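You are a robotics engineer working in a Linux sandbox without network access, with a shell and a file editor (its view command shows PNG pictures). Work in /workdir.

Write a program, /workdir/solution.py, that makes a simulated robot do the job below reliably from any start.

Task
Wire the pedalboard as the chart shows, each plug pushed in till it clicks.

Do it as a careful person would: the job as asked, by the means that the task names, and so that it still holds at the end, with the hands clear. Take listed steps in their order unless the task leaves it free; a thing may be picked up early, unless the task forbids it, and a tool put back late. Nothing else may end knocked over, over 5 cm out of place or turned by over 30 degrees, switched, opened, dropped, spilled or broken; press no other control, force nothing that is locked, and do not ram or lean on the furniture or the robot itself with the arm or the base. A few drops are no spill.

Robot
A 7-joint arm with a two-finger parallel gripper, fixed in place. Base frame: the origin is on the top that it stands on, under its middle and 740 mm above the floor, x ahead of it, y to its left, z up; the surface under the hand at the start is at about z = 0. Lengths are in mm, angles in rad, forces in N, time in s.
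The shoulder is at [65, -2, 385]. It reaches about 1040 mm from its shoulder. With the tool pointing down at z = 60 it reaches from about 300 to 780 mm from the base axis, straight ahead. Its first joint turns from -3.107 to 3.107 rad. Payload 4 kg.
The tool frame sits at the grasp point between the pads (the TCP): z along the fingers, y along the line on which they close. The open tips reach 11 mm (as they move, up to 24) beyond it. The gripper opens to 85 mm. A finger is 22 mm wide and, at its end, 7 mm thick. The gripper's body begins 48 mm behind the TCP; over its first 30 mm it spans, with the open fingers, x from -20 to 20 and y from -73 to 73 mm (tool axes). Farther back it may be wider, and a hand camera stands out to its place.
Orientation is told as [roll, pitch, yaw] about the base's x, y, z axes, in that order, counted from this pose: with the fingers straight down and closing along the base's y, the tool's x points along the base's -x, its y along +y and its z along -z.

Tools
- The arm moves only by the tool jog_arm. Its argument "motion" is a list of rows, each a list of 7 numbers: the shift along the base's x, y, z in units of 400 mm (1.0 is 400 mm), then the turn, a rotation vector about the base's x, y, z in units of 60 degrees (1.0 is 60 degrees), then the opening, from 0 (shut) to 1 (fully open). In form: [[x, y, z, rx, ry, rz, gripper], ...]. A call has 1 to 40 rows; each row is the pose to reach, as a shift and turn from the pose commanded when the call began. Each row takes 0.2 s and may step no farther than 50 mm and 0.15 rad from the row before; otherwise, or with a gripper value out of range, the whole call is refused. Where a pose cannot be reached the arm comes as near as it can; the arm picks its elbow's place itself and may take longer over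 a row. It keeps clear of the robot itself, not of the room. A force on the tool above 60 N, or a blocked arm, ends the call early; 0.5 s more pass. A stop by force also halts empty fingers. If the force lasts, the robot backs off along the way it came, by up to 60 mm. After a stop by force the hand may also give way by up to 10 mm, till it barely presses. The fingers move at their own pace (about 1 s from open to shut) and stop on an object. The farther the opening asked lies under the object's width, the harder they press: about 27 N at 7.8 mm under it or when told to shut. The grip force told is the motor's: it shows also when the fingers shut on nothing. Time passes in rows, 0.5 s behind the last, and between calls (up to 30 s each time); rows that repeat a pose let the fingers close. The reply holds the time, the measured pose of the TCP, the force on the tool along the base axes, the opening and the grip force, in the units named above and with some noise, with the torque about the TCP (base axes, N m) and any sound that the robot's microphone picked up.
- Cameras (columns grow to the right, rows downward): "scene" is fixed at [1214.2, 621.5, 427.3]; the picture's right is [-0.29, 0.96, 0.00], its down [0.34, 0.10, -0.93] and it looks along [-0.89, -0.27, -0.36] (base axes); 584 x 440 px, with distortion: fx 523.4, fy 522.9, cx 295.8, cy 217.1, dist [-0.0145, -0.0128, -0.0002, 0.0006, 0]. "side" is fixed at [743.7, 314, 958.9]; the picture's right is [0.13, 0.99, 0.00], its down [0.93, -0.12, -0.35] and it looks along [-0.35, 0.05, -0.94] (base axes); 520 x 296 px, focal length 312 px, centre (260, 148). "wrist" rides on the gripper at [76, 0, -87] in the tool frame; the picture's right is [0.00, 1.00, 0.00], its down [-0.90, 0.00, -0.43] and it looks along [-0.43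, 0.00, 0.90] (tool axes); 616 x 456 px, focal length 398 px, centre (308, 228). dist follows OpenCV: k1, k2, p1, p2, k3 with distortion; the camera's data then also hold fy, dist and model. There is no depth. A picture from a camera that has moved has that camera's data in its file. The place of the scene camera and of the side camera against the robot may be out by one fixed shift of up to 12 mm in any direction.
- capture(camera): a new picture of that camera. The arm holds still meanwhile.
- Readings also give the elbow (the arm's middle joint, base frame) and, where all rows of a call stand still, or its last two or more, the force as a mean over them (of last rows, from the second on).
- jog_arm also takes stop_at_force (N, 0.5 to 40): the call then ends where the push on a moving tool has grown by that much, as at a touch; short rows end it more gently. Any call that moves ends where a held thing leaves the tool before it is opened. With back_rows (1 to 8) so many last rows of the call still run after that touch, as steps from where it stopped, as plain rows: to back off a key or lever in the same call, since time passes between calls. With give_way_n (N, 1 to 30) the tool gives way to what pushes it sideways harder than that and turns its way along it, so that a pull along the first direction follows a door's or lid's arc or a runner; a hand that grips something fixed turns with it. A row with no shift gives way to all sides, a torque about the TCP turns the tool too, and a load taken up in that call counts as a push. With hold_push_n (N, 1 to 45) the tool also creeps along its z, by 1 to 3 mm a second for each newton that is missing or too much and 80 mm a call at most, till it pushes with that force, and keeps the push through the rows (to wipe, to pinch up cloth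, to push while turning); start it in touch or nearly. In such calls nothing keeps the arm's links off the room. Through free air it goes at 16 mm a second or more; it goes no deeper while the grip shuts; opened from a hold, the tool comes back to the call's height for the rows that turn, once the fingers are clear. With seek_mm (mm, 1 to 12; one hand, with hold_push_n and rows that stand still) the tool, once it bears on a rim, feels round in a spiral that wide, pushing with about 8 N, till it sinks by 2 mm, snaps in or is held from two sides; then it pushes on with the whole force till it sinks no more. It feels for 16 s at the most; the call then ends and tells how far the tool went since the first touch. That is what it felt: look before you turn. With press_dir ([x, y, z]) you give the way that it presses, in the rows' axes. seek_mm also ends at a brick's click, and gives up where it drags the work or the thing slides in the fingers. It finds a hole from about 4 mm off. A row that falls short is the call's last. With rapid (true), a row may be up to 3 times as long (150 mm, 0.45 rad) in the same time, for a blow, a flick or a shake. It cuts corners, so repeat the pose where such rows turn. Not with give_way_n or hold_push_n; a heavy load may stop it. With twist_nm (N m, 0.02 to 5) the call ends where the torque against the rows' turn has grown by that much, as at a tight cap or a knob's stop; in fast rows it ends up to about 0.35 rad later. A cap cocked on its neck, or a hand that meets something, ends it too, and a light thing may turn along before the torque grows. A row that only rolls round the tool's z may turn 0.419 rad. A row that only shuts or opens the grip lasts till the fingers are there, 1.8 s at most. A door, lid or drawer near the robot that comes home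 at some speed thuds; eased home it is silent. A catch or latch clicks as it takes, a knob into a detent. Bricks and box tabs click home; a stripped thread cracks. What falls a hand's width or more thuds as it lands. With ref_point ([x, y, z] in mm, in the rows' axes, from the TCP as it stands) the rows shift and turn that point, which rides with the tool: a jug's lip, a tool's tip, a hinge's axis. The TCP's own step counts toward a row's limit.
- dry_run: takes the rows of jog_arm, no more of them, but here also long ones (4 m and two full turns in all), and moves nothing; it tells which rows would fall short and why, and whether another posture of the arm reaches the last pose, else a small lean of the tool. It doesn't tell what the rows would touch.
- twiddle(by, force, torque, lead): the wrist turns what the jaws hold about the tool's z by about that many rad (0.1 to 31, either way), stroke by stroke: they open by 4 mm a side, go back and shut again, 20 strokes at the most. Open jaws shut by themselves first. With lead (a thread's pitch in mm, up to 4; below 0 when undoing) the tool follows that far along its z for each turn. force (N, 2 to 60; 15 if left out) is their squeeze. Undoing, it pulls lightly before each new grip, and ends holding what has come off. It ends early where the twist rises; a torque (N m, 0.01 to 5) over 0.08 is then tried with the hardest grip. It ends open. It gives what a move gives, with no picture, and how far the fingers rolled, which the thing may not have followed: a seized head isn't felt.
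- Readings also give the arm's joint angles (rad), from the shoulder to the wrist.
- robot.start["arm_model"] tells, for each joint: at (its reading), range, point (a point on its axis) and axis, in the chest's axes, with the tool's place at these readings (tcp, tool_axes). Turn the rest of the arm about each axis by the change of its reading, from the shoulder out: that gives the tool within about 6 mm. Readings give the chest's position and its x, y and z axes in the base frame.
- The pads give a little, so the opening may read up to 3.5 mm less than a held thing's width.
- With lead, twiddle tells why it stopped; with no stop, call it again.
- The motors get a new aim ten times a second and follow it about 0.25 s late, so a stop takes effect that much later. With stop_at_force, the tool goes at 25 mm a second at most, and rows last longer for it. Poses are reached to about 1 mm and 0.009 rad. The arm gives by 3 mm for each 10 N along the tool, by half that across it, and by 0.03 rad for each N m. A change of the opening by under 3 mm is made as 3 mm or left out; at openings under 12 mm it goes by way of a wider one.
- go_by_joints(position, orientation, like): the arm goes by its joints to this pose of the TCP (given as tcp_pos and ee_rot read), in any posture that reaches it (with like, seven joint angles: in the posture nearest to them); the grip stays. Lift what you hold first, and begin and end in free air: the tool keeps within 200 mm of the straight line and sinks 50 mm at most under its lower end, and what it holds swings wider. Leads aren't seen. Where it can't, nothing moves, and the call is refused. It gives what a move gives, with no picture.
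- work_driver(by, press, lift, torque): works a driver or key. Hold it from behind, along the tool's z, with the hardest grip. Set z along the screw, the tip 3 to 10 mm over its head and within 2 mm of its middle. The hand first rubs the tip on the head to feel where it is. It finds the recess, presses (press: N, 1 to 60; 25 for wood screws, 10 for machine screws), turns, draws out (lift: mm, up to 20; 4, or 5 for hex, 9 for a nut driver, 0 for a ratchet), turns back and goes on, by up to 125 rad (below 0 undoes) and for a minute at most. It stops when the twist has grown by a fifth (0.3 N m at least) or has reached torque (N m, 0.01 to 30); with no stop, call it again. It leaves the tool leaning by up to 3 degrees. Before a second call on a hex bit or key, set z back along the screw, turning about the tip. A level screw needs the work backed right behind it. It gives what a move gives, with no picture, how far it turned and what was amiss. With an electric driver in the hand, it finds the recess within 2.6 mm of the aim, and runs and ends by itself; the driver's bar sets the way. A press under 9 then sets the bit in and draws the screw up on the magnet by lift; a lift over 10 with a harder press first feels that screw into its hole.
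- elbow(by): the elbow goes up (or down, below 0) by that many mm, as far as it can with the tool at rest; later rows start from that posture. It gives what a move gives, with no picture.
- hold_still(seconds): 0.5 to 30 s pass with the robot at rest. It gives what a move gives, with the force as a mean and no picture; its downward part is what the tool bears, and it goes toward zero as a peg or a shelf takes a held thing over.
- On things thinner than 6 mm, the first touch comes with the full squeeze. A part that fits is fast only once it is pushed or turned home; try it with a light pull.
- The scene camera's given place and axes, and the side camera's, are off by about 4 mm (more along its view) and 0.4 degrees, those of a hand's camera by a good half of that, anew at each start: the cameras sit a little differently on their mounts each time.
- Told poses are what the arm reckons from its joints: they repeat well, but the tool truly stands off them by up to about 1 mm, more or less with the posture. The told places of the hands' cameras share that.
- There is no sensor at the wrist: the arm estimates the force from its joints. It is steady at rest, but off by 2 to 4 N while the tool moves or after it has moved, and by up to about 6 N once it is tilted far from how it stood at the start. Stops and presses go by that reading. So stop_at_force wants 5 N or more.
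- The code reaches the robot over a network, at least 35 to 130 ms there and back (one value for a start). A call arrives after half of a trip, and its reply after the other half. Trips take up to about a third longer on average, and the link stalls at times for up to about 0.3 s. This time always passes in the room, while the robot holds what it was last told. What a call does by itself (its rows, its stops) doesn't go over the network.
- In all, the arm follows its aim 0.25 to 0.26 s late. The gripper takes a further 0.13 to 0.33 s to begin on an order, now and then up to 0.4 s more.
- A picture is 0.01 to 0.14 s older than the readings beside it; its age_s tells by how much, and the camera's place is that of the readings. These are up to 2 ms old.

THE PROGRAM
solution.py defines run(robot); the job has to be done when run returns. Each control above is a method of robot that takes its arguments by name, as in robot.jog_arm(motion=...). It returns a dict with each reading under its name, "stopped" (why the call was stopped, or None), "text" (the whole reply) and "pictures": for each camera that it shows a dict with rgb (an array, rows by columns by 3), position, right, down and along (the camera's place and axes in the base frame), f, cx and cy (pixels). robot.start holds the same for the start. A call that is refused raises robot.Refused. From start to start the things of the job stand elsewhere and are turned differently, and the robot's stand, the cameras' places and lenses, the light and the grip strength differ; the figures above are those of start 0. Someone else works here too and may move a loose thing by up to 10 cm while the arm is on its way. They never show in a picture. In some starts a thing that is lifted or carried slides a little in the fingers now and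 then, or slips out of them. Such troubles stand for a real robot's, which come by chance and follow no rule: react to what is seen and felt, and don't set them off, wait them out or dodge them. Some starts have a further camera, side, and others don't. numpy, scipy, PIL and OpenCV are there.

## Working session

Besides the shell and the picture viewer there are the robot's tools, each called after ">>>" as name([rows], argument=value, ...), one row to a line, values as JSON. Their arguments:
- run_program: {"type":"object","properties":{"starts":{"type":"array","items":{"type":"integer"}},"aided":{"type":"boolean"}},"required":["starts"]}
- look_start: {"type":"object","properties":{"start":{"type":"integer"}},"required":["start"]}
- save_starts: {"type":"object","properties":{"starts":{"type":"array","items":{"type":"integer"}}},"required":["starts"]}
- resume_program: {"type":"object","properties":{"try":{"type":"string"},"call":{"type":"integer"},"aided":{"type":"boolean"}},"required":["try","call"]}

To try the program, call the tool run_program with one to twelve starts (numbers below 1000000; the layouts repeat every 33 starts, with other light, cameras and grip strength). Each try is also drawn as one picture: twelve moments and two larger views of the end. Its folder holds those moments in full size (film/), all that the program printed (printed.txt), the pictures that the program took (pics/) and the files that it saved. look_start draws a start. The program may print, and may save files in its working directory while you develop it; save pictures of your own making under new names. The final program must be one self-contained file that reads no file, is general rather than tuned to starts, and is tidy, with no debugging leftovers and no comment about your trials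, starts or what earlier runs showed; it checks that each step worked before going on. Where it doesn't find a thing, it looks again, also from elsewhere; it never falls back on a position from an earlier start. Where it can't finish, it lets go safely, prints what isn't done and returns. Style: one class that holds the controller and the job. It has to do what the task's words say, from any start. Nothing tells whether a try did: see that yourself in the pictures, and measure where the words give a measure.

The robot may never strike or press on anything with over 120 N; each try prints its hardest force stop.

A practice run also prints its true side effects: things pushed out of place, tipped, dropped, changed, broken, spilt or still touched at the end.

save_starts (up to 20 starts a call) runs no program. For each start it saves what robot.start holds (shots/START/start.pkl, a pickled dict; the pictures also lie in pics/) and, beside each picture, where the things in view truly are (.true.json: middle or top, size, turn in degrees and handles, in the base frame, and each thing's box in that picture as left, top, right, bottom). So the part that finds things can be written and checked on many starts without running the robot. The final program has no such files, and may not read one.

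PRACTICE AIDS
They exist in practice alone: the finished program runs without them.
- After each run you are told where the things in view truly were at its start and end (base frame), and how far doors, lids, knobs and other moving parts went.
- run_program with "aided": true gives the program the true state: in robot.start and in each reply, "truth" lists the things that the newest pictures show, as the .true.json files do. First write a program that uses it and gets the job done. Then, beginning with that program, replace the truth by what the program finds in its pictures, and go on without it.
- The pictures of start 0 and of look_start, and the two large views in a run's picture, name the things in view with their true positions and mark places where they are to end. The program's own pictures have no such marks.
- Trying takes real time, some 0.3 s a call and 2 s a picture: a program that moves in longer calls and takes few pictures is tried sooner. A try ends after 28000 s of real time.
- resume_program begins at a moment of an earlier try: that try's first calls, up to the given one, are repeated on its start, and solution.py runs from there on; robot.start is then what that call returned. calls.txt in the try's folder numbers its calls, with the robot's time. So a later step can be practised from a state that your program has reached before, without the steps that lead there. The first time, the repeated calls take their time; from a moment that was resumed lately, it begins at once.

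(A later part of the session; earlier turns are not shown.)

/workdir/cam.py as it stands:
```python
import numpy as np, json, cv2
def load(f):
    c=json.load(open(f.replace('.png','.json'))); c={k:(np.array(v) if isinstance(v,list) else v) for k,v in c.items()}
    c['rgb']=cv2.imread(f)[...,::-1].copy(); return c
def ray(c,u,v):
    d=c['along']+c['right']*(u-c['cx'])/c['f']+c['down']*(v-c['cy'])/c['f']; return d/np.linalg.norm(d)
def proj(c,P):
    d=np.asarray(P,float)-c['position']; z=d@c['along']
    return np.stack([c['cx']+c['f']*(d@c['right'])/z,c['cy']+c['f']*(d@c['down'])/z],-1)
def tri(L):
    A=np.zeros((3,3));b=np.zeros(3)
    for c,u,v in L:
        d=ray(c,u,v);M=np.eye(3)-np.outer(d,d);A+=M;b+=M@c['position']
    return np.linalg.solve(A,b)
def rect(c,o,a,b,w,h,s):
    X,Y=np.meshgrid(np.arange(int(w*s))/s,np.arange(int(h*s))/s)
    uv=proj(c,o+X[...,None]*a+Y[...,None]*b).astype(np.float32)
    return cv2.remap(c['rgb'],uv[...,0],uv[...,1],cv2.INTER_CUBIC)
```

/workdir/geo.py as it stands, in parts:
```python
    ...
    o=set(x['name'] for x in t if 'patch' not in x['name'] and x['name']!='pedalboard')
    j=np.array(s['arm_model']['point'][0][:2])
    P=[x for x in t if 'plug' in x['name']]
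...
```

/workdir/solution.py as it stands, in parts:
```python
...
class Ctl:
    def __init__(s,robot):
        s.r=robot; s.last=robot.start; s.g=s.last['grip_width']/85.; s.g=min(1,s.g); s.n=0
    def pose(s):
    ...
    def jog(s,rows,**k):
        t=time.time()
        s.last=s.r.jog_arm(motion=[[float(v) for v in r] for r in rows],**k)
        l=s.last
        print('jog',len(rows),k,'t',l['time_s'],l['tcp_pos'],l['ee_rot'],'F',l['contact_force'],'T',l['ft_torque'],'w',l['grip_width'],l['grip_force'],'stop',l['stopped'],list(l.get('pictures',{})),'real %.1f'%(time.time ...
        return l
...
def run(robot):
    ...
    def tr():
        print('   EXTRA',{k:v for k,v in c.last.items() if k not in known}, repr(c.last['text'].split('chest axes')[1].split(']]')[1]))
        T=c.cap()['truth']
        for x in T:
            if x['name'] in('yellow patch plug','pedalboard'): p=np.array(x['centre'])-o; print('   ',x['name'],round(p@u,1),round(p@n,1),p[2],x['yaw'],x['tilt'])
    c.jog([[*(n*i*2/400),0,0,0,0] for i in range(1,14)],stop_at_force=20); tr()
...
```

```bash
cd /workdir; cat > proto.py <<'E'
import itertools, pickle, time
import cv2
import numpy as np
from scipy.optimize import least_squares
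from scipy.spatial.transform import Rotation

UP = np.array([0., 0., 1.])
TOOL_DOWN = np.diag([-1., 1., -1.])
HUES={'red':(-14,12,.55),'orange':(18,38,.62),'green':(105,170,.33),'blue':(192,232,.38),'purple':(248,300,.3)}
SLOTS=(np.arange(6)-2.5)*82
JACKS=(SLOTS[:,None]+[-18,18]).ravel()
JACK_Z=44.
def turn(v): return Rotation.from_rotvec(v).as_matrix()
def rotvec(m): return Rotation.from_matrix(m).as_rotvec()
def wrap(a): return (a+np.pi)%(2*np.pi)-np.pi
def heading(a): return np.array([np.cos(a),np.sin(a),0.])

class P:
    def __init__(s,robot):
        s.robot=robot; s.reply=robot.start; s.aim=s.pose(); s.opening=85.; s.mount=np.zeros(6); s.sounds=[]; s.n=0; s.t0=time.time()
        s.shoulder=np.array(robot.start['chest position'])+robot.start['arm_model']['point'][0]; s.shoulder[2]=385
    def pose(s):
        return np.array(s.reply['tcp_pos'],float), Rotation.from_euler('xyz',s.reply['ee_rot']).as_matrix()@TOOL_DOWN
    def note(s,r):
        s.reply=r
        if r.get('heard'): s.sounds.append(r['heard']); print('   HEARD',r['heard'])
    def go(s,*legs,**options):
        path=[]; p,R=s.aim
        for leg in legs:
            q,S,opening,step=leg
            w=rotvec(S@R.T); n=int(max(1,np.ceil(np.linalg.norm(q-p)/step),np.ceil(np.linalg.norm(w)/.14)))
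            path+=[(p+(q-p)*i/n,turn(w*i/n)@R,opening) for i in range(1,n+1)]
            p,R=q,S
        while path:
            p,R=s.aim; rows=[]
            while path and len(rows)<40 and np.linalg.norm(rotvec(path[0][1]@R.T))<2.8:
                q,S,s.opening=path.pop(0)
                rows.append([*map(float,(q-p)/400),*map(float,rotvec(S@R.T)/np.radians(60)),float(s.opening/85)])
            s.note(s.robot.jog_arm(motion=rows,**options)); l=s.reply
            m,M=s.pose()
            print('  jog',len(rows),options,'t',l['time_s'],'real %.0f'%(time.time()-s.t0),'at',(s.local(m).round(1) if hasattr(s,'board') else m),'err',(s.local(m)-s.local(q)).round(1) if hasattr(s,'board') else '',np.degrees(np.linalg.norm(rotvec(M@S.T))).round(1),'F',l['contact_force'],'w',l['grip_width'],l['grip_force'],'J',np.round(l['joint angles'],1).tolist(),(l['stopped'] or '')[:90], l['text'].split(']]')[-1][:150].replace('\n','|') if not l['stopped'] else '')
            s.aim=(q,S)
            if l['stopped']:
                s.aim=s.pose(); return False
        return True
    def look(s,tag=''):
        r=s.robot.capture(camera='wrist'); s.note(r)
        v=dict(r['pictures']['wrist']); v['tool']=s.pose(); v['hand']=True; v['truth']=r.get('truth'); v['tag']=tag; v['width']=r['grip_width']
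        v['board']=getattr(s,'board',None); v['mount']=s.mount.copy()
        s.n+=1; pickle.dump(v,open(f'v{s.n:03d}_{tag}.pkl','wb'))
        return v
    def frame(s,v,mount=None):
        A=np.array([v['right'],v['down'],v['along']]); c=np.array(v['position'])
        if v.get('hand'):
            m=s.mount if mount is None else mount
            return c+m[:3]@A, turn(m[3:])@A
        return c,A
    def project(s,v,P,mount=None):
        c,A=s.frame(v,mount); d=(P-c)@A.T
        z=np.maximum(d[...,2],1.); x=d[...,0]/z; y=d[...,1]/z
        if 'dist' in v:
            k1,k2,p1,p2,k3=v['dist']; r=np.minimum(x*x+y*y,1.5); k=1+r*(k1+r*(k2+r*k3))
            x,y=x*k+2*p1*x*y+p2*(r+2*x*x),y*k+2*p2*x*y+p1*(r+2*y*y)
        return np.stack([v['cx']+v['f']*x,v['cy']+v.get('fy',v['f'])*y],-1)
    def world(s,P,board=None):
        x,y,a=s.board if board is None else board
        return np.asarray(P,float)@turn(UP*a).T+[x,y,0]
    def local(s,P):
        x,y,a=s.board
        return (np.asarray(P,float)-[x,y,0])@turn(UP*a)
    def sample(s,v,img,P,mode=cv2.INTER_LINEAR):
        uv=s.project(v,P).astype(np.float32)
        return cv2.remap(img,uv[...,0],uv[...,1],mode)
    def classes(s,rgb):
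        h,sat,v=cv2.split(cv2.cvtColor(rgb.astype(np.float32)/255,cv2.COLOR_RGB2HSV))
        L=np.zeros(h.shape,np.uint8); top=np.percentile(v,90)
        L[v<.4*top]=7; L[(sat<.25)&(v>.7*top)]=6
        for k,(a,b,m) in enumerate(HUES.values()):
            L[((h-a)%360<b-a)&(sat>m)&(v>(.45 if k<2 else .25)*top)]=k+1
        return L
    def coarse(s,c):
        L=s.classes(c['rgb'])
        def look(L,uv):
            x=np.rint(uv[...,0]).astype(int);y=np.rint(uv[...,1]).astype(int)
            ok=(x>=0)&(y>=0)&(x<L.shape[1])&(y<L.shape[0])
            return np.where(ok,L[y.clip(0,L.shape[0]-1),x.clip(0,L.shape[1]-1)],0)
        def score(poses,body,plank):
            S=np.array([[(q+a,b,z) for a,b,z in body+plank] for q in SLOTS],np.float32)
            co,si=np.cos(poses[:,2,None,None]),np.sin(poses[:,2,None,None])
            P=np.stack([poses[:,0,None,None]+co*S[...,0]-si*S[...,1],poses[:,1,None,None]+si*S[...,0]+co*S[...,1],np.broadcast_to(S[...,2],(len(poses),)+S.shape[:2])],-1)
            l=look(L,s.project(c,P)); nb=len(body)
            share=np.stack([(l[...,:nb]==k).mean(-1) for k in range(1,7)],-1)
            return share.max(1).sum(-1)+.5*(l[...,nb:]==7).mean(-1).sum(-1),share
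        g=np.stack(np.meshgrid(np.arange(-900,1000,14.),np.arange(-950,950,14.),[50.]),-1).reshape(-1,3)
        near=cv2.dilate(((L>0)&(L<6)).astype(np.uint8),np.ones((9,9),np.uint8))
        g=g[(look(near,s.project(c,g))>0)&(np.hypot(g[:,0],g[:,1])<1000)]
        yaws=np.radians(np.arange(0,360,4.))
        poses=np.column_stack([np.repeat(g[:,:2],len(yaws),0),np.tile(yaws,len(g))])
        to=c['position'][:2]-poses[:,:2]
        poses=poses[to[:,0]*np.sin(poses[:,2])-to[:,1]*np.cos(poses[:,2])>0]
        sc=np.concatenate([score(p,[(0,0,36),(0,40,74),(0,85,74)],[(0,0,14)])[0] for p in np.array_split(poses,len(poses)//20000+1)])
        body=[(a,0,z) for a in(-29,0,29) for z in(31,45)]+[(a,b,74) for a in(-28,28) for b in(6,45,75,108)]
        plank=[(a,0,z) for a in(-35,0,35) for z in(10,20)]
        best=poses[np.argsort(-sc)[:40]]
        steps=np.stack(np.meshgrid(*[[-1,0,1]]*3),-1).reshape(-1,3)
        for k in(8,5,3,2,1):
            cand=(best[:,None]+steps*k*np.array([1,1,.004])).reshape(-1,3)
            sc,sh=score(cand,body,plank)
            best=cand.reshape(len(best),-1,3)[np.arange(len(best)),sc.reshape(len(best),-1).argmax(1)]
        sc,sh=score(best,body,plank); k=sc.argmax()
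        return best[k],sc[k],sh[k].argmax(1)
    def rings(s,v,reach=25):
        k=2.; us=np.arange(-240-reach,240+reach,1/k); zs=np.arange(JACK_Z-12-reach,JACK_Z+12+reach,1/k)
        G=np.stack(np.broadcast_arrays(us[None],0.,zs[:,None]),-1)
        pale=np.log(s.sample(v,v['rgb'].min(-1).astype(np.float32),s.world(G),cv2.INTER_CUBIC).clip(0)+25)
        x,y=np.meshgrid(*[np.arange(-18,19)/k]*2); r=np.hypot(x,y); a=np.arctan2(y,x)
        mean=lambda m:cv2.filter2D(pale,-1,(m/m.sum()).astype(np.float32))
        band=np.clip(1.6-abs(r-5.5),0,1)
        ring=np.min([mean(band*(abs(wrap(a-b))<.45)) for b in np.arange(8)*np.pi/4],0)-mean(np.clip(3-r,0,1))
        fine=mean(band)-mean(np.clip(3.8-r,0,1))
        out=[]
        for i,j in zip(*np.nonzero((fine==cv2.dilate(fine,np.ones((13,13))))&(ring>.3))):
            if 0<i<len(zs)-1 and 0<j<len(us)-1:
                peak=lambda l,c,r:.5*(l-r)/(l-2*c+r-1e-9)/k
                out.append((us[j]+peak(*fine[i,j-1:j+2]),zs[i]+peak(*fine[i-1:i+2,j]),ring[i,j]))
        return np.array(out).reshape(-1,3)
    def jacks(s,v,reach=25):
        R=s.rings(v,reach); best=(0,[],[])
        for (u,z,_),j,slope,scale in itertools.product(R,JACKS,np.linspace(-.05,.05,5)*reach/25,1+np.linspace(-.04,.04,5)*reach/25):
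            if abs(u-j)>reach or abs(z-JACK_Z)>reach: continue
            d=np.hypot(R[:,0,None]-u-(JACKS-j)*scale,R[:,1,None]-z-(JACKS-j)*slope)
            hit=np.nonzero(d.min(0)<3.5)[0]; w=(R[d.argmin(0)[hit],2]*(1-d.min(0)[hit]/7)).sum()
            if w>best[0]: best=(w,hit,d.argmin(0)[hit])
        _,hit,idx=best
        if not len(hit): return np.zeros(0,int),np.zeros((0,2))
        return hit,s.project(v,s.world(np.column_stack([R[idx,0],0*idx,R[idx,1]])))
    def adjust(s,obs,calibrate):
        J=np.column_stack([JACKS,0*JACKS,JACK_Z+0*JACKS])
        def res(x):
            m=x[3:] if calibrate else s.mount
            r=[(s.project(v,s.world(J[h],x[:3]),m)-uv).ravel()/.6 for v,h,uv in obs]
            return np.concatenate(r+[(x[:3]-s.board)/[30,30,.1]]+([m/[2.5,2.5,2.5,.005,.005,.005]] if calibrate else []))
        f=least_squares(res,np.r_[s.board,s.mount] if calibrate else s.board,loss='soft_l1',x_scale='jac')
        s.board=f.x[:3]
        if calibrate: s.mount=f.x[3:]
        return .6*np.sqrt(np.mean(f.fun**2))
    def attitude(s,p,yaw,pitch,far=712):
        d=heading(yaw); R=turn(np.cross(d,UP)*pitch)@turn(UP*yaw)@TOOL_DOWN
        for roll in sorted(np.radians(np.arange(-40,41.)),key=abs):
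            S=turn(d*roll)@R
            if 262<np.linalg.norm(p-309.5*S[:,2]-s.shoulder)<far: return S
        return R
    def view_leg(s,u,n,z,pitch,yaw=0.,opening=85):
        p=s.world([u,n,z]); return p,s.attitude(p,s.board[2]+np.pi/2+np.radians(yaw),np.radians(pitch),690),opening,48
    def survey(s):
        s.board,sc,order=s.coarse(s.robot.start['pictures']['scene']); print('coarse',s.board,sc,order)
        p,R=s.aim; q=s.world([-40,-120,330])
        az=lambda p:np.arctan2(p[1],p[0]-60)
        spin=wrap(s.board[2]+np.pi/2-s.reply['ee_rot'][2])
        spin=min((spin+k*2*np.pi for k in(-1,0,1)),key=lambda a:abs(s.reply['joint angles'][6]+a-az(q)+az(p)))
        p=np.array([p[0],p[1],max(p[2],330)])
        s.go((p,R,85,48),*[(p+(q-p)*min(1,i/2),turn(UP*spin*i/4)@R,85,48) for i in(1,2,3,4)],s.view_leg(0,-120,312,35))
        v=s.look('survey'); s.board,sc,order=s.coarse(v); print('coarse',s.board,sc,order)
        obs=[(v,*s.jacks(v))]; print(obs[0][1],s.adjust(obs,False),s.board)
        for a in((110,-75,190,5,25),(60,-110,130,40,-25),(-60,-110,130,40,25),(-110,-75,190,5,-25)):
            s.go(s.view_leg(*a)); v=s.look('calib'); obs.append((v,*s.jacks(v,12))); print(obs[-1][1],s.adjust(obs,True),s.board,s.mount.round(4))
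    def tplugs(s,v,colour):
        out=[]
        for x in v['truth']:
            if x['name']==colour+' patch plug':
                d=heading(np.radians(x['yaw']+90)); out.append((np.array(x['centre'])-7*d,d)); 
        return sorted(out,key=lambda p:s.local(p[0])[0])
    def show(s,v):
        print('   TRUTH',' '.join(f"{x['name'][0]}({s.local(x['centre'])[0]:.0f},{s.local(x['centre'])[1]:.0f},{x['centre'][2]:.0f};{(x['yaw']-np.degrees(s.board[2])+180)%360-180:.0f},{x['tilt']})" for x in v['truth'] if 'plug' in x['name']))
    def transfer(s,colour,guess,side,jack,first):
        print('TRANSFER',colour,jack)
        pitch=np.radians(15)
        s.go(s.view_leg(guess-15,-70,150,15,opening=26)); v=s.look('over'); s.show(v)
        free=[p for p in s.tplugs(v,colour) if p[0][2]<35]
        if not free: print('none');return
        c,d=free[side]; yaw=np.arctan2(d[1],d[0]); back=3 if first else 7
        g=c-back*d; R=s.attitude(g+20*UP,yaw,pitch)
        corners=np.array([(x,y,24.3) for x in(-11,11) for y in(-17,17)])@R.T
        k=(g[2]-6.5-corners[:,2].min()-g[2])/-R[2,2]
        tcp=g-k*R[:,2]
        print('   grasp depth',round(24.3-k,1),'roll',np.degrees(np.arcsin(R[2,1])).round())
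        s.go((tcp+62*UP-8*d,R,26,48)); v=s.look('pre')
        s.go((tcp+10*UP,R,26,25),(tcp,R,26,5)); s.go((tcp,R,0,5)); v=s.look('held'); s.show(v)
        p,M=s.pose(); hold=M.T@(c-p); hold[1]=0; axis=M.T@d; axis[1]=0; axis/=np.linalg.norm(axis)
        n=heading(s.board[2]+np.pi/2)
        J=s.world([JACKS[jack],0,JACK_Z]); S=s.attitude(J-30*n+20*UP,s.board[2]+np.pi/2,pitch)
        at=lambda depth:J+(depth-49)*n-S@hold
        rise=40 if first else 68
        lc=s.local(c); out=max(0,lc[1]+65)
        a=tcp-out*n+4*UP; b=tcp-out*n+rise*UP
        e=at(-14); e2=e+(rise-37)*UP
        s.go((a,R,0,15),(b,R,0,30),(e2,S,0,40),(e,S,0,15),(at(-8),S,0,10)); v=s.look('front'); s.show(v)
        s.sounds=[]
        s.go((at(-8)+at(-8)-s.pose()[0],S,0,5)) if np.linalg.norm(at(-8)-s.pose()[0])>.9 else None
        off=s.aim[0]-at(-8)
        if not s.go((at(10)+off,S,0,4.5),stop_at_force=8): print('MISS'); s.look('miss')
        s.go((at(41)+off,S,0,4.5),stop_at_force=19)
        if not s.sounds: s.go((s.aim[0]+14*n,S,0,2),stop_at_force=14)
        v=s.look('in'); s.show(v)
        p,M=s.pose()
        s.go((p,S,0,20),(p,S,24,20),(p,S,24,20),(p,S,24,20),(p,S,24,20),(p+25*UP-6*n,S,24,25),(p+50*UP-15*n,S,24,40))
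    def job(s):
        s.survey()
        U={x['name']:0 for x in []}
        for colour,guess,side,jack in(('red',-200,-1,1),('yellow',-90,0,3),('blue',10,0,5),('white',110,0,7),('green',200,0,9)):
            s.transfer(colour,guess,side,jack,True)
        for colour,guess,jack in(('green',190,2),('white',105,10),('blue',23,8),('yellow',-59,6),('red',-220,4)):
            s.transfer(colour,guess,0,jack,False)
        s.go(s.view_leg(0,-100,300,15)); s.show(s.look('end'))
def run(robot):
    P(robot).job()
E
cp proto.py solution.py; python3 -c "
from proto import *
from cam import load
class R: start=pickle.load(open('shots/0/start.pkl','rb'))
s=P(R); s.board=np.array([352,520,.81]); obs=[]
for k in (5,7,10,12,14,16,19,21):
    v=load(f'runs/003_start0/pics/{k:03d}_wrist.png'); v['hand']=True
    if k==5: s.board,sc,o=s.coarse(v); print(s.board,sc,o)
    t=time.time(); obs.append((v,*s.jacks(v,25 if k==5 else 12))); print(k,obs[-1][1],s.adjust(obs,k>5),s.board,s.mount.round(4),time.time()-t)
"
```

```text
[360.         518.           0.79594487] 8.119047619047619 [5 3 0 2 1 4]
5 [ 0  1  2  3  4  5  6  7  8  9 10 11] 0.19401402300840784 [360.74493917 515.31312505   0.79638074] [0. 0. 0. 0. 0. 0.] 0.15498685836791992
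7 [2 3 4 5 6 9] 0.10066958528538009 [361.51980822 514.89971661   0.79675472] [ 0.0154 -0.2066  0.3997 -0.0013  0.001   0.0004] 0.11870121955871582
10 [0 1 2 3] 0.13197607665709193 [361.51855592 514.96215549   0.79529983] [-0.0045 -0.1452  0.589  -0.0012  0.0011 -0.0008] 0.12952399253845215
12 [4 5 6 7] 0.22878447764535054 [360.10239581 515.16891012   0.80131552] [ 8.4900e-02 -4.4970e-01  1.3086e+00  1.6000e-03 -3.0000e-04  4.3000e-03] 0.11119794845581055
14 [ 7  8  9 10] 0.24095765430619814 [360.46726899 515.27494442   0.80028249] [ 1.436e-01 -4.542e-01  1.218e+00  1.300e-03  6.000e-04  3.400e-03] 0.1149129867553711
16 [ 1  2  4  5  6  7  9 10] 0.24402607354278186 [359.06147935 516.34880667   0.8012257 ] [6.9300e-02 1.1059e+00 1.8931e+00 1.2000e-03 1.0000e-04 4.9000e-03] 0.1262364387512207
19 [] 0.24399492119303154 [359.06024174 516.34799681   0.80122594] [7.0700e-02 1.1060e+00 1.8933e+00 1.2000e-03 1.0000e-04 4.9000e-03] 0.09617781639099121
21 [5] 0.24842501906365505 [359.15460378 516.29492816   0.80128623] [1.1300e-02 1.2428e+00 1.8090e+00 4.0000e-04 1.0000e-04 5.0000e-03] 0.11060881614685059
```

>>> run_program(starts=[0,8,27,20], aided=true)

```text
start 0: the program crashed; ended at 9 s after 3 calls; force stops 0; side effects: none; picture: runs/007_start0/film.png
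truly, at the start (base frame, mm): red patch lead middle [316.0, 180.0, 3.0]; red patch plug middle [226.0, 287.0, 7.0], turned 30.0 degrees; red patch plug middle [267.0, 311.0, 7.0], turned 30.0 degrees; yellow patch lead middle [412.0, 267.0, 3.0]; yellow patch plug middle [313.0, 359.0, 7.0], turned 37.0 degrees; yellow patch plug middle [352.0, 387.0, 7.0], turned 37.0 degrees; blue patch lead middle [490.0, 317.0, 3.0]; blue patch plug middle [402.0, 421.0, 7.0], turned 30.0 degrees; blue patch plug middle [443.0, 445.0, 7.0], turned 30.0 degrees; white patch lead middle [567.0, 416.0, 3.0]; white patch plug middle [455.0, 495.0, 7.0], turned 44.0 degrees; white patch plug middle [489.0, 529.0, 7.0], turned 44.0 degrees; green patch lead middle [700.0, 541.0, 2.0]; green patch plug middle [563.0, 553.0, 7.0], turned 75.0 degrees; green patch plug middle [575.0, 599.0, 7.0], turned 75.0 degrees; pedalboard middle [308.0, 565.0, 43.0], turned 46.0 degrees
truly, at the end (base frame, mm): red patch lead middle [316.0, 180.0, 3.0]; red patch plug middle [226.0, 287.0, 7.0], turned 30.0 degrees; red patch plug middle [267.0, 311.0, 7.0], turned 30.0 degrees; yellow patch lead middle [412.0, 267.0, 3.0]; yellow patch plug middle [313.0, 359.0, 7.0], turned 37.0 degrees; yellow patch plug middle [352.0, 387.0, 7.0], turned 37.0 degrees; blue patch lead middle [490.0, 317.0, 3.0]; blue patch plug middle [402.0, 421.0, 7.0], turned 30.0 degrees; blue patch plug middle [443.0, 445.0, 7.0], turned 30.0 degrees; white patch lead middle [567.0, 416.0, 3.0]; white patch plug middle [455.0, 495.0, 7.0], turned 44.0 degrees; white patch plug middle [489.0, 529.0, 7.0], turned 44.0 degrees; green patch lead middle [700.0, 541.0, 2.0]; green patch plug middle [563.0, 553.0, 7.0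], turned 75.0 degrees; green patch plug middle [575.0, 599.0, 7.0], turned 75.0 degrees; pedalboard middle [308.0, 565.0, 43.0], turned 46.0 degrees
coarse [346.         518.           0.79775804] 8.357142857142858 [5 3 0 2 1 4]
  jog 21 {} t 5.6 real 9 at [ -40.1 -120.1  329.3] err [-0.1 -0.1 -0.7] 0.2 F [1.1, 0.1, -0.7] w 85.1 0.0 J [1.2, 0.6, 0.6, 1.3, -0.3, 1.3, -0.3]  
  jog 13 {} t 8.8 real 13 at [-3.000e-01 -1.186e+02  3.118e+02] err [-0.3  1.4 -0.2] 0.3 F [-0.4, -1.2, 1.1] w 85.1 0.1 J [0.8, 0.8, 0.6, 1.2, -0.9, 1.6, -1.0]  
Traceback (most recent call last):
  File "solution.py", line 216, in run
    P(robot).job()
    ~~~~~~~~~~~~^^
  File "solution.py", line 208, in job
    s.survey()
    ~~~~~~~~^^
  File "solution.py", line 163, in survey
    v=s.look('survey'); s.board,sc,order=s.coarse(v); print('coarse',s.board,sc,order)
  File "solution.py", line 48, in look
    v=dict(r['pictures']['wrist']); v['tool']=s.pose(); v['hand']=True; v['truth']=r.get('truth'); v['tag']=tag; v['width']=r['grip_width']
                                              ~~~~~~^^
  File "solution.py", line 23, in pose
    return np.array(s.reply['tcp_pos'],float), Rotation.from_euler('xyz',s.reply['ee_rot']).as_matrix()@TOOL_DOWN
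                    ~~~~~~~^^^^^^^^^^^
KeyError: 'tcp_pos'

start 8: the program crashed; ended at 11 s after 3 calls; force stops 0; side effects: none; picture: runs/007_start8/film.png
truly, at the start (base frame, mm): red patch lead middle [539.0, -92.0, 7.0]; red patch plug middle [430.0, -5.0, 7.0], turned 44.0 degrees; red patch plug middle [466.0, 26.0, 7.0], turned 36.0 degrees; yellow patch lead middle [563.0, -53.0, 11.0]; yellow patch plug middle [558.0, 76.0, 7.0], turned -173.0 degrees; yellow patch plug middle [610.0, 71.0, 7.0], turned 157.0 degrees; blue patch lead middle [673.0, -75.0, 3.0]; blue patch plug middle [641.0, 58.0, 7.0], turned 3.0 degrees; blue patch plug middle [689.0, 61.0, 7.0], turned 3.0 degrees; white patch lead middle [759.0, -69.0, 3.0]; white patch plug middle [745.0, 67.0, 7.0], turned -4.0 degrees; white patch plug middle [793.0, 63.0, 7.0], turned -4.0 degrees; green patch lead middle [902.0, -64.0, 3.0]; green patch plug middle [862.0, 68.0, 7.0], turned 7.0 degrees; green patch plug middle [910.0, 74.0, 7.0], turned 7.0 degrees; pedalboard middle [634.0, 234.0, 43.0], turned 2.0 degrees
truly, at the end (base frame, mm): red patch lead middle [539.0, -92.0, 7.0]; red patch plug middle [430.0, -5.0, 7.0], turned 44.0 degrees; red patch plug middle [466.0, 26.0, 7.0], turned 36.0 degrees; yellow patch lead middle [563.0, -53.0, 11.0]; yellow patch plug middle [558.0, 76.0, 7.0], turned -173.0 degrees; yellow patch plug middle [610.0, 71.0, 7.0], turned 157.0 degrees; blue patch lead middle [673.0, -75.0, 3.0]; blue patch plug middle [641.0, 58.0, 7.0], turned 3.0 degrees; blue patch plug middle [689.0, 61.0, 7.0], turned 3.0 degrees; white patch lead middle [759.0, -69.0, 3.0]; white patch plug middle [745.0, 67.0, 7.0], turned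 -4.0 degrees; white patch plug middle [793.0, 63.0, 7.0], turned -4.0 degrees; green patch lead middle [902.0, -64.0, 3.0]; green patch plug middle [862.0, 68.0, 7.0], turned 7.0 degrees; green patch plug middle [910.0, 74.0, 7.0], turned 7.0 degrees; pedalboard middle [634.0, 234.0, 43.0], turned 2.0 degrees
coarse [6.57e+02 1.74e+02 3.60e-02] 8.642857142857142 [5 3 0 2 1 4]
  jog 22 {} t 5.5 real 8 at [ -39.9 -120.1  329.9] err [ 0.1 -0.1 -0.1] 0.3 F [-0.9, 0.1, -0.1] w 85.3 0.1 J [0.0, 0.7, -0.1, 1.1, 0.1, 1.3, 0.3]  
  jog 20 {} t 10.3 real 14 at [-1.000e-01 -1.207e+02  3.121e+02] err [-0.1 -0.7  0.1] 0.2 F [0.2, 0.6, 1.5] w 85.3 0.0 J [-0.2, 0.9, 0.1, 1.0, -0.7, 1.5, -1.2]  
Traceback (most recent call last):
  File "solution.py", line 216, in run
    P(robot).job()
    ~~~~~~~~~~~~^^
  File "solution.py", line 208, in job
    s.survey()
    ~~~~~~~~^^
  File "solution.py", line 163, in survey
    v=s.look('survey'); s.board,sc,order=s.coarse(v); print('coarse',s.board,sc,order)
  File "solution.py", line 48, in look
    v=dict(r['pictures']['wrist']); v['tool']=s.pose(); v['hand']=True; v['truth']=r.get('truth'); v['tag']=tag; v['width']=r['grip_width']
                                              ~~~~~~^^
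  File "solution.py", line 23, in pose
    return np.array(s.reply['tcp_pos'],float), Rotation.from_euler('xyz',s.reply['ee_rot']).as_matrix()@TOOL_DOWN
                    ~~~~~~~^^^^^^^^^^^
KeyError: 'tcp_pos'

start 27: the program crashed; ended at 10 s after 3 calls; force stops 0; side effects: none; picture: runs/007_start27/film.png
truly, at the start (base frame, mm): red patch lead middle [217.0, -98.0, 3.0]; red patch plug middle [246.0, 39.0, 7.0], turned -22.0 degrees; red patch plug middle [291.0, 21.0, 7.0], turned -22.0 degrees; yellow patch lead middle [375.0, -134.0, 3.0]; yellow patch plug middle [352.0, -1.0, 7.0], turned 0.0 degrees; yellow patch plug middle [400.0, -1.0, 7.0], turned 0.0 degrees; blue patch lead middle [483.0, -114.0, 3.0]; blue patch plug middle [484.0, 22.0, 7.0], turned -10.0 degrees; blue patch plug middle [531.0, 13.0, 7.0], turned -10.0 degrees; white patch lead middle [637.0, -139.0, 3.0]; white patch plug middle [585.0, -12.0, 7.0], turned 12.0 degrees; white patch plug middle [632.0, -2.0, 7.0], turned 12.0 degrees; green patch lead middle [714.0, -103.0, 3.0]; green patch plug middle [704.0, 34.0, 7.0], turned -6.0 degrees; green patch plug middle [752.0, 30.0, 7.0], turned -6.0 degrees; wiring chart middle [500.0, 387.0, 133.0], turned 0.0 degrees
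truly, at the end (base frame, mm): red patch lead middle [217.0, -98.0, 3.0]; red patch plug middle [246.0, 39.0, 7.0], turned -22.0 degrees; red patch plug middle [291.0, 21.0, 7.0], turned -22.0 degrees; yellow patch lead middle [375.0, -134.0, 3.0]; yellow patch plug middle [352.0, -1.0, 7.0], turned 0.0 degrees; yellow patch plug middle [400.0, -1.0, 7.0], turned 0.0 degrees; blue patch lead middle [483.0, -114.0, 3.0]; blue patch plug middle [484.0, 22.0, 7.0], turned -10.0 degrees; blue patch plug middle [531.0, 13.0, 7.0], turned -10.0 degrees; white patch lead middle [637.0, -139.0, 3.0]; white patch plug middle [585.0, -12.0, 7.0], turned 12.0 degrees; white patch plug middle [632.0, -2.0, 7.0], turned 12.0 degrees; green patch lead middle [714.0, -103.0, 3.0]; green patch plug middle [704.0, 34.0, 7.0], turned -6.0 degrees; green patch plug middle [752.0, 30.0, 7.0], turned -6.0 degrees; pedalboard middle [501.0, 189.0, 43.0], turned -2.0 degrees
coarse [ 4.76e+02  1.30e+02 -4.40e-02] 7.999999999999999 [5 3 0 2 1 4]
  jog 22 {} t 5.7 real 6 at [ -39.6 -120.4  330.3] err [ 0.4 -0.4  0.3] 0.2 F [1.3, -1.8, 1.2] w 85.2 0.1 J [0.4, 0.2, 0.4, 1.9, -0.1, 1.1, 0.5]  
  jog 20 {} t 10.2 real 13 at [   0.4 -120.   312.4] err [0.4 0.  0.4] 0.3 F [0.6, -2.1, -0.6] w 85.2 0.0 J [0.0, 0.5, 0.6, 1.8, -0.8, 1.4, -0.7]  
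Traceback (most recent call last):
  File "solution.py", line 216, in run
    P(robot).job()
    ~~~~~~~~~~~~^^
  File "solution.py", line 208, in job
    s.survey()
    ~~~~~~~~^^
  File "solution.py", line 163, in survey
    v=s.look('survey'); s.board,sc,order=s.coarse(v); print('coarse',s.board,sc,order)
  File "solution.py", line 48, in look
    v=dict(r['pictures']['wrist']); v['tool']=s.pose(); v['hand']=True; v['truth']=r.get('truth'); v['tag']=tag; v['width']=r['grip_width']
                                              ~~~~~~^^
  File "solution.py", line 23, in pose
    return np.array(s.reply['tcp_pos'],float), Rotation.from_euler('xyz',s.reply['ee_rot']).as_matrix()@TOOL_DOWN
                    ~~~~~~~^^^^^^^^^^^
KeyError: 'tcp_pos'

start 20: the program crashed; ended at 10 s after 3 calls; force stops 0; side effects: none; picture: runs/007_start20/film.png
truly, at the start (base frame, mm): red patch lead middle [261.0, -121.0, 3.0]; red patch plug middle [261.0, 19.0, 7.0], turned -10.0 degrees; red patch plug middle [309.0, 11.0, 7.0], turned -10.0 degrees; yellow patch lead middle [493.0, -133.0, 4.0]; yellow patch plug middle [387.0, -45.0, 7.0], turned 43.0 degrees; yellow patch plug middle [429.0, -17.0, 7.0], turned 39.0 degrees; blue patch lead middle [540.0, -101.0, 8.0]; blue patch plug middle [497.0, 24.0, 7.0], turned -157.0 degrees; blue patch plug middle [561.0, 29.0, 8.0], turned 165.0 degrees; white patch lead middle [608.0, -130.0, 3.0]; white patch plug middle [594.0, 6.0, 7.0], turned -4.0 degrees; white patch plug middle [642.0, 3.0, 7.0], turned -4.0 degrees; green patch lead middle [706.0, -116.0, 3.0]; green patch plug middle [682.0, 20.0, 7.0], turned 0.0 degrees; green patch plug middle [730.0, 20.0, 7.0], turned 0.0 degrees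; pedalboard middle [503.0, 186.0, 43.0], turned -2.0 degrees
truly, at the end (base frame, mm): red patch lead middle [261.0, -121.0, 3.0]; red patch plug middle [261.0, 19.0, 7.0], turned -10.0 degrees; red patch plug middle [309.0, 11.0, 7.0], turned -10.0 degrees; yellow patch lead middle [493.0, -133.0, 4.0]; yellow patch plug middle [387.0, -45.0, 7.0], turned 43.0 degrees; yellow patch plug middle [429.0, -17.0, 7.0], turned 39.0 degrees; blue patch lead middle [540.0, -101.0, 8.0]; blue patch plug middle [497.0, 24.0, 7.0], turned -157.0 degrees; blue patch plug middle [561.0, 29.0, 8.0], turned 165.0 degrees; white patch lead middle [608.0, -130.0, 3.0]; white patch plug middle [594.0, 6.0, 7.0], turned -4.0 degrees; white patch plug middle [642.0, 3.0, 7.0], turned -4.0 degrees; green patch lead middle [706.0, -116.0, 3.0]; green patch plug middle [682.0, 20.0, 7.0], turned 0.0 degrees; green patch plug middle [730.0, 20.0, 7.0], turned 0.0 degrees; pedalboard middle [503.0, 186.0, 43.0], turned -2.0 degrees
coarse [501.         126.           6.24537214] 9.0 [5 3 0 2 1 4]
  jog 22 {} t 5.6 real 8 at [ -40.1 -119.6  330.5] err [-0.1  0.4  0.5] 0.2 F [0.3, 0.3, -0.8] w 85.3 0.0 J [-0.3, 0.3, -0.4, 1.8, 0.1, 1.1, 0.2]  
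  jog 20 {} t 10.2 real 14 at [   0.4 -119.5  312.4] err [0.4 0.5 0.4] 0.3 F [2.6, -0.8, 0.6] w 85.3 0.0 J [-0.5, 0.5, -0.1, 1.7, -0.6, 1.2, -1.0]  
Traceback (most recent call last):
  File "solution.py", line 216, in run
    P(robot).job()
    ~~~~~~~~~~~~^^
  File "solution.py", line 208, in job
    s.survey()
    ~~~~~~~~^^
  File "solution.py", line 163, in survey
    v=s.look('survey'); s.board,sc,order=s.coarse(v); print('coarse',s.board,sc,order)
  File "solution.py", line 48, in look
    v=dict(r['pictures']['wrist']); v['tool']=s.pose(); v['hand']=True; v['truth']=r.get('truth'); v['tag']=tag; v['width']=r['grip_width']
                                              ~~~~~~^^
  File "solution.py", line 23, in pose
    return np.array(s.reply['tcp_pos'],float), Rotation.from_euler('xyz',s.reply['ee_rot']).as_matrix()@TOOL_DOWN
                    ~~~~~~~^^^^^^^^^^^
KeyError: 'tcp_pos'
```

```bash
cd /workdir; python3 - <<'E'
s=open('proto.py').read()
s=s.replace("        s.reply=r\n","        if 'tcp_pos' in r: s.reply=r\n")
s=s.replace("v['width']=r['grip_width']","v['width']=s.reply['grip_width']")
s=s.replace("d=heading(np.radians(x['yaw']+90)); out","d=heading(np.radians(x['yaw']+90)); d*=np.sign(d@heading(s.board[2]+np.pi/2)); out")
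s=s.replace("def run(robot):\n    P(robot).job()","def run(robot):\n    import contextlib\n    with open('log.txt','w',buffering=1) as f, contextlib.redirect_stdout(f):\n        np.set_printoptions(suppress=True); P(robot).job()")
open('proto.py','w').write(s)
E
cp proto.py solution.py
```

```text
(no output)
```

>>> run_program(starts=[0,8,27,20], aided=true)

```text
start 0: the program ran to its end; ended at 192 s after 152 calls; force stops 0; side effects: none; picture: runs/008_start0/film.png
truly, at the start (base frame, mm): red patch lead middle [316.0, 180.0, 3.0]; red patch plug middle [226.0, 287.0, 7.0], turned 30.0 degrees; red patch plug middle [267.0, 311.0, 7.0], turned 30.0 degrees; yellow patch lead middle [412.0, 267.0, 3.0]; yellow patch plug middle [313.0, 359.0, 7.0], turned 37.0 degrees; yellow patch plug middle [352.0, 387.0, 7.0], turned 37.0 degrees; blue patch lead middle [490.0, 317.0, 3.0]; blue patch plug middle [402.0, 421.0, 7.0], turned 30.0 degrees; blue patch plug middle [443.0, 445.0, 7.0], turned 30.0 degrees; white patch lead middle [567.0, 416.0, 3.0]; white patch plug middle [455.0, 495.0, 7.0], turned 44.0 degrees; white patch plug middle [489.0, 529.0, 7.0], turned 44.0 degrees; green patch lead middle [700.0, 541.0, 2.0]; green patch plug middle [563.0, 553.0, 7.0], turned 75.0 degrees; green patch plug middle [575.0, 599.0, 7.0], turned 75.0 degrees; pedalboard middle [308.0, 565.0, 43.0], turned 46.0 degrees
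truly, at the end (base frame, mm): red patch lead middle [365.0, 327.0, 28.0]; red patch plug middle [354.0, 463.0, 19.0], turned -4.0 degrees; red patch plug middle [240.0, 388.0, 44.0], turned 53.0 degrees; yellow patch lead middle [422.0, 394.0, 20.0]; yellow patch plug middle [290.0, 453.0, 44.0], turned 52.0 degrees; yellow patch plug middle [398.0, 535.0, 15.0], turned 25.0 degrees; blue patch lead middle [459.0, 452.0, 15.0]; blue patch plug middle [341.0, 517.0, 44.0], turned 53.0 degrees; blue patch plug middle [448.0, 524.0, 20.0], turned 163.0 degrees; white patch lead middle [497.0, 421.0, 9.0]; white patch plug middle [370.0, 489.0, 10.0], turned 55.0 degrees; white patch plug middle [459.0, 557.0, 7.0], turned 23.0 degrees; green patch lead middle [420.0, 499.0, 35.0]; green patch plug middle [450.0, 639.0, 43.0], turned -128.0 degrees; green patch plug middle [269.0, 423.0, 44.0], turned 53.0 degrees; pedalboard middle [288.0, 587.0, 43.0], turned 52.0 degrees

start 8: the program ran to its end; ended at 204 s after 153 calls; force stops 0; side effects: none; picture: runs/008_start8/film.png
truly, at the start (base frame, mm): red patch lead middle [539.0, -92.0, 7.0]; red patch plug middle [430.0, -5.0, 7.0], turned 44.0 degrees; red patch plug middle [466.0, 26.0, 7.0], turned 36.0 degrees; yellow patch lead middle [563.0, -53.0, 11.0]; yellow patch plug middle [558.0, 76.0, 7.0], turned -173.0 degrees; yellow patch plug middle [610.0, 71.0, 7.0], turned 157.0 degrees; blue patch lead middle [673.0, -75.0, 3.0]; blue patch plug middle [641.0, 58.0, 7.0], turned 3.0 degrees; blue patch plug middle [689.0, 61.0, 7.0], turned 3.0 degrees; white patch lead middle [759.0, -69.0, 3.0]; white patch plug middle [745.0, 67.0, 7.0], turned -4.0 degrees; white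 patch plug middle [793.0, 63.0, 7.0], turned -4.0 degrees; green patch lead middle [902.0, -64.0, 3.0]; green patch plug middle [862.0, 68.0, 7.0], turned 7.0 degrees; green patch plug middle [910.0, 74.0, 7.0], turned 7.0 degrees; pedalboard middle [634.0, 234.0, 43.0], turned 2.0 degrees
truly, at the end (base frame, mm): red patch lead middle [512.0, 64.0, 26.0]; red patch plug middle [574.0, 172.0, 40.0], turned -1.0 degrees; red patch plug middle [448.0, 195.0, 44.0], turned 1.0 degrees; yellow patch lead middle [581.0, 72.0, 21.0]; yellow patch plug middle [530.0, 196.0, 44.0], turned -179.0 degrees; yellow patch plug middle [658.0, 174.0, 39.0], turned -179.0 degrees; blue patch lead middle [643.0, 57.0, 13.0]; blue patch plug middle [612.0, 197.0, 44.0], turned 1.0 degrees; blue patch plug middle [739.0, 170.0, 7.0], turned -29.0 degrees; white patch lead middle [716.0, 54.0, 13.0]; white patch plug middle [694.0, 198.0, 44.0], turned 1.0 degrees; white patch plug middle [814.0, 160.0, 7.0], turned -32.0 degrees; green patch lead middle [677.0, 73.0, 41.0]; green patch plug middle [776.0, 186.0, 43.0], turned 1.0 degrees; green patch plug middle [504.0, 44.0, 8.0], turned 77.0 degrees; pedalboard middle [634.0, 280.0, 43.0], turned 1.0 degrees

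start 27: the program ran to its end; ended at 207 s after 156 calls; force stops 2, the hardest at 66 N; side effects: none; picture: runs/008_start27/film.png
truly, at the start (base frame, mm): red patch lead middle [217.0, -98.0, 3.0]; red patch plug middle [246.0, 39.0, 7.0], turned -22.0 degrees; red patch plug middle [291.0, 21.0, 7.0], turned -22.0 degrees; yellow patch lead middle [375.0, -134.0, 3.0]; yellow patch plug middle [352.0, -1.0, 7.0], turned 0.0 degrees; yellow patch plug middle [400.0, -1.0, 7.0], turned 0.0 degrees; blue patch lead middle [483.0, -114.0, 3.0]; blue patch plug middle [484.0, 22.0, 7.0], turned -10.0 degrees; blue patch plug middle [531.0, 13.0, 7.0], turned -10.0 degrees; white patch lead middle [637.0, -139.0, 3.0]; white patch plug middle [585.0, -12.0, 7.0], turned 12.0 degrees; white patch plug middle [632.0, -2.0, 7.0], turned 12.0 degrees; green patch lead middle [714.0, -103.0, 3.0]; green patch plug middle [704.0, 34.0, 7.0], turned -6.0 degrees; green patch plug middle [752.0, 30.0, 7.0], turned -6.0 degrees; wiring chart middle [500.0, 387.0, 133.0], turned 0.0 degrees
truly, at the end (base frame, mm): red patch lead middle [169.0, 53.0, 12.0]; red patch plug middle [138.0, 212.0, 7.0], turned 1.0 degrees; red patch plug middle [248.0, 157.0, 44.0], turned -7.0 degrees; yellow patch lead middle [329.0, -9.0, 13.0]; yellow patch plug middle [328.0, 136.0, 44.0], turned -7.0 degrees; yellow patch plug middle [434.0, 83.0, 7.0], turned -32.0 degrees; blue patch lead middle [452.0, -5.0, 22.0]; blue patch plug middle [411.0, 137.0, 44.0], turned -7.0 degrees; blue patch plug middle [536.0, 108.0, 43.0], turned -7.0 degrees; white patch lead middle [521.0, 36.0, 46.0]; white patch plug middle [492.0, 125.0, 44.0], turned -7.0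 degrees; white patch plug middle [619.0, 110.0, 44.0], turned -7.0 degrees; green patch lead middle [421.0, 36.0, 44.0]; green patch plug middle [573.0, 116.0, 44.0], turned -8.0 degrees; green patch plug middle [294.0, 151.0, 44.0], turned -6.0 degrees; pedalboard middle [444.0, 216.0, 43.0], turned -7.0 degrees

start 20: the program ran to its end; ended at 200 s after 155 calls; force stops 0; side effects: none; picture: runs/008_start20/film.png
truly, at the start (base frame, mm): red patch lead middle [261.0, -121.0, 3.0]; red patch plug middle [261.0, 19.0, 7.0], turned -10.0 degrees; red patch plug middle [309.0, 11.0, 7.0], turned -10.0 degrees; yellow patch lead middle [493.0, -133.0, 4.0]; yellow patch plug middle [387.0, -45.0, 7.0], turned 43.0 degrees; yellow patch plug middle [429.0, -17.0, 7.0], turned 39.0 degrees; blue patch lead middle [540.0, -101.0, 8.0]; blue patch plug middle [497.0, 24.0, 7.0], turned -157.0 degrees; blue patch plug middle [561.0, 29.0, 8.0], turned 165.0 degrees; white patch lead middle [608.0, -130.0, 3.0]; white patch plug middle [594.0, 6.0, 7.0], turned -4.0 degrees; white patch plug middle [642.0, 3.0, 7.0], turned -4.0 degrees; green patch lead middle [706.0, -116.0, 3.0]; green patch plug middle [682.0, 20.0, 7.0], turned 0.0 degrees; green patch plug middle [730.0, 20.0, 7.0], turned 0.0 degrees; pedalboard middle [503.0, 186.0, 43.0], turned -2.0 degrees
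truly, at the end (base frame, mm): red patch lead middle [204.0, 11.0, 14.0]; red patch plug middle [132.0, 162.0, 7.0], turned 16.0 degrees; red patch plug middle [276.0, 122.0, 47.0], turned 4.0 degrees; yellow patch lead middle [379.0, -4.0, 16.0]; yellow patch plug middle [357.0, 127.0, 47.0], turned 4.0 degrees; yellow patch plug middle [401.0, 126.0, 9.0], turned -1.0 degrees; blue patch lead middle [426.0, 4.0, 20.0]; blue patch plug middle [439.0, 132.0, 47.0], turned -176.0 degrees; blue patch plug middle [514.0, 99.0, 7.0], turned 127.0 degrees; white patch lead middle [577.0, 34.0, 29.0]; white patch plug middle [521.0, 138.0, 47.0], turned 4.0 degrees; white patch plug middle [649.0, 146.0, 47.0], turned 3.0 degrees; green patch lead middle [467.0, 40.0, 38.0]; green patch plug middle [603.0, 143.0, 47.0], turned 3.0 degrees; green patch plug middle [322.0, 125.0, 47.0], turned 4.0 degrees; pedalboard middle [457.0, 217.0, 45.0], turned 4.0 degrees
```

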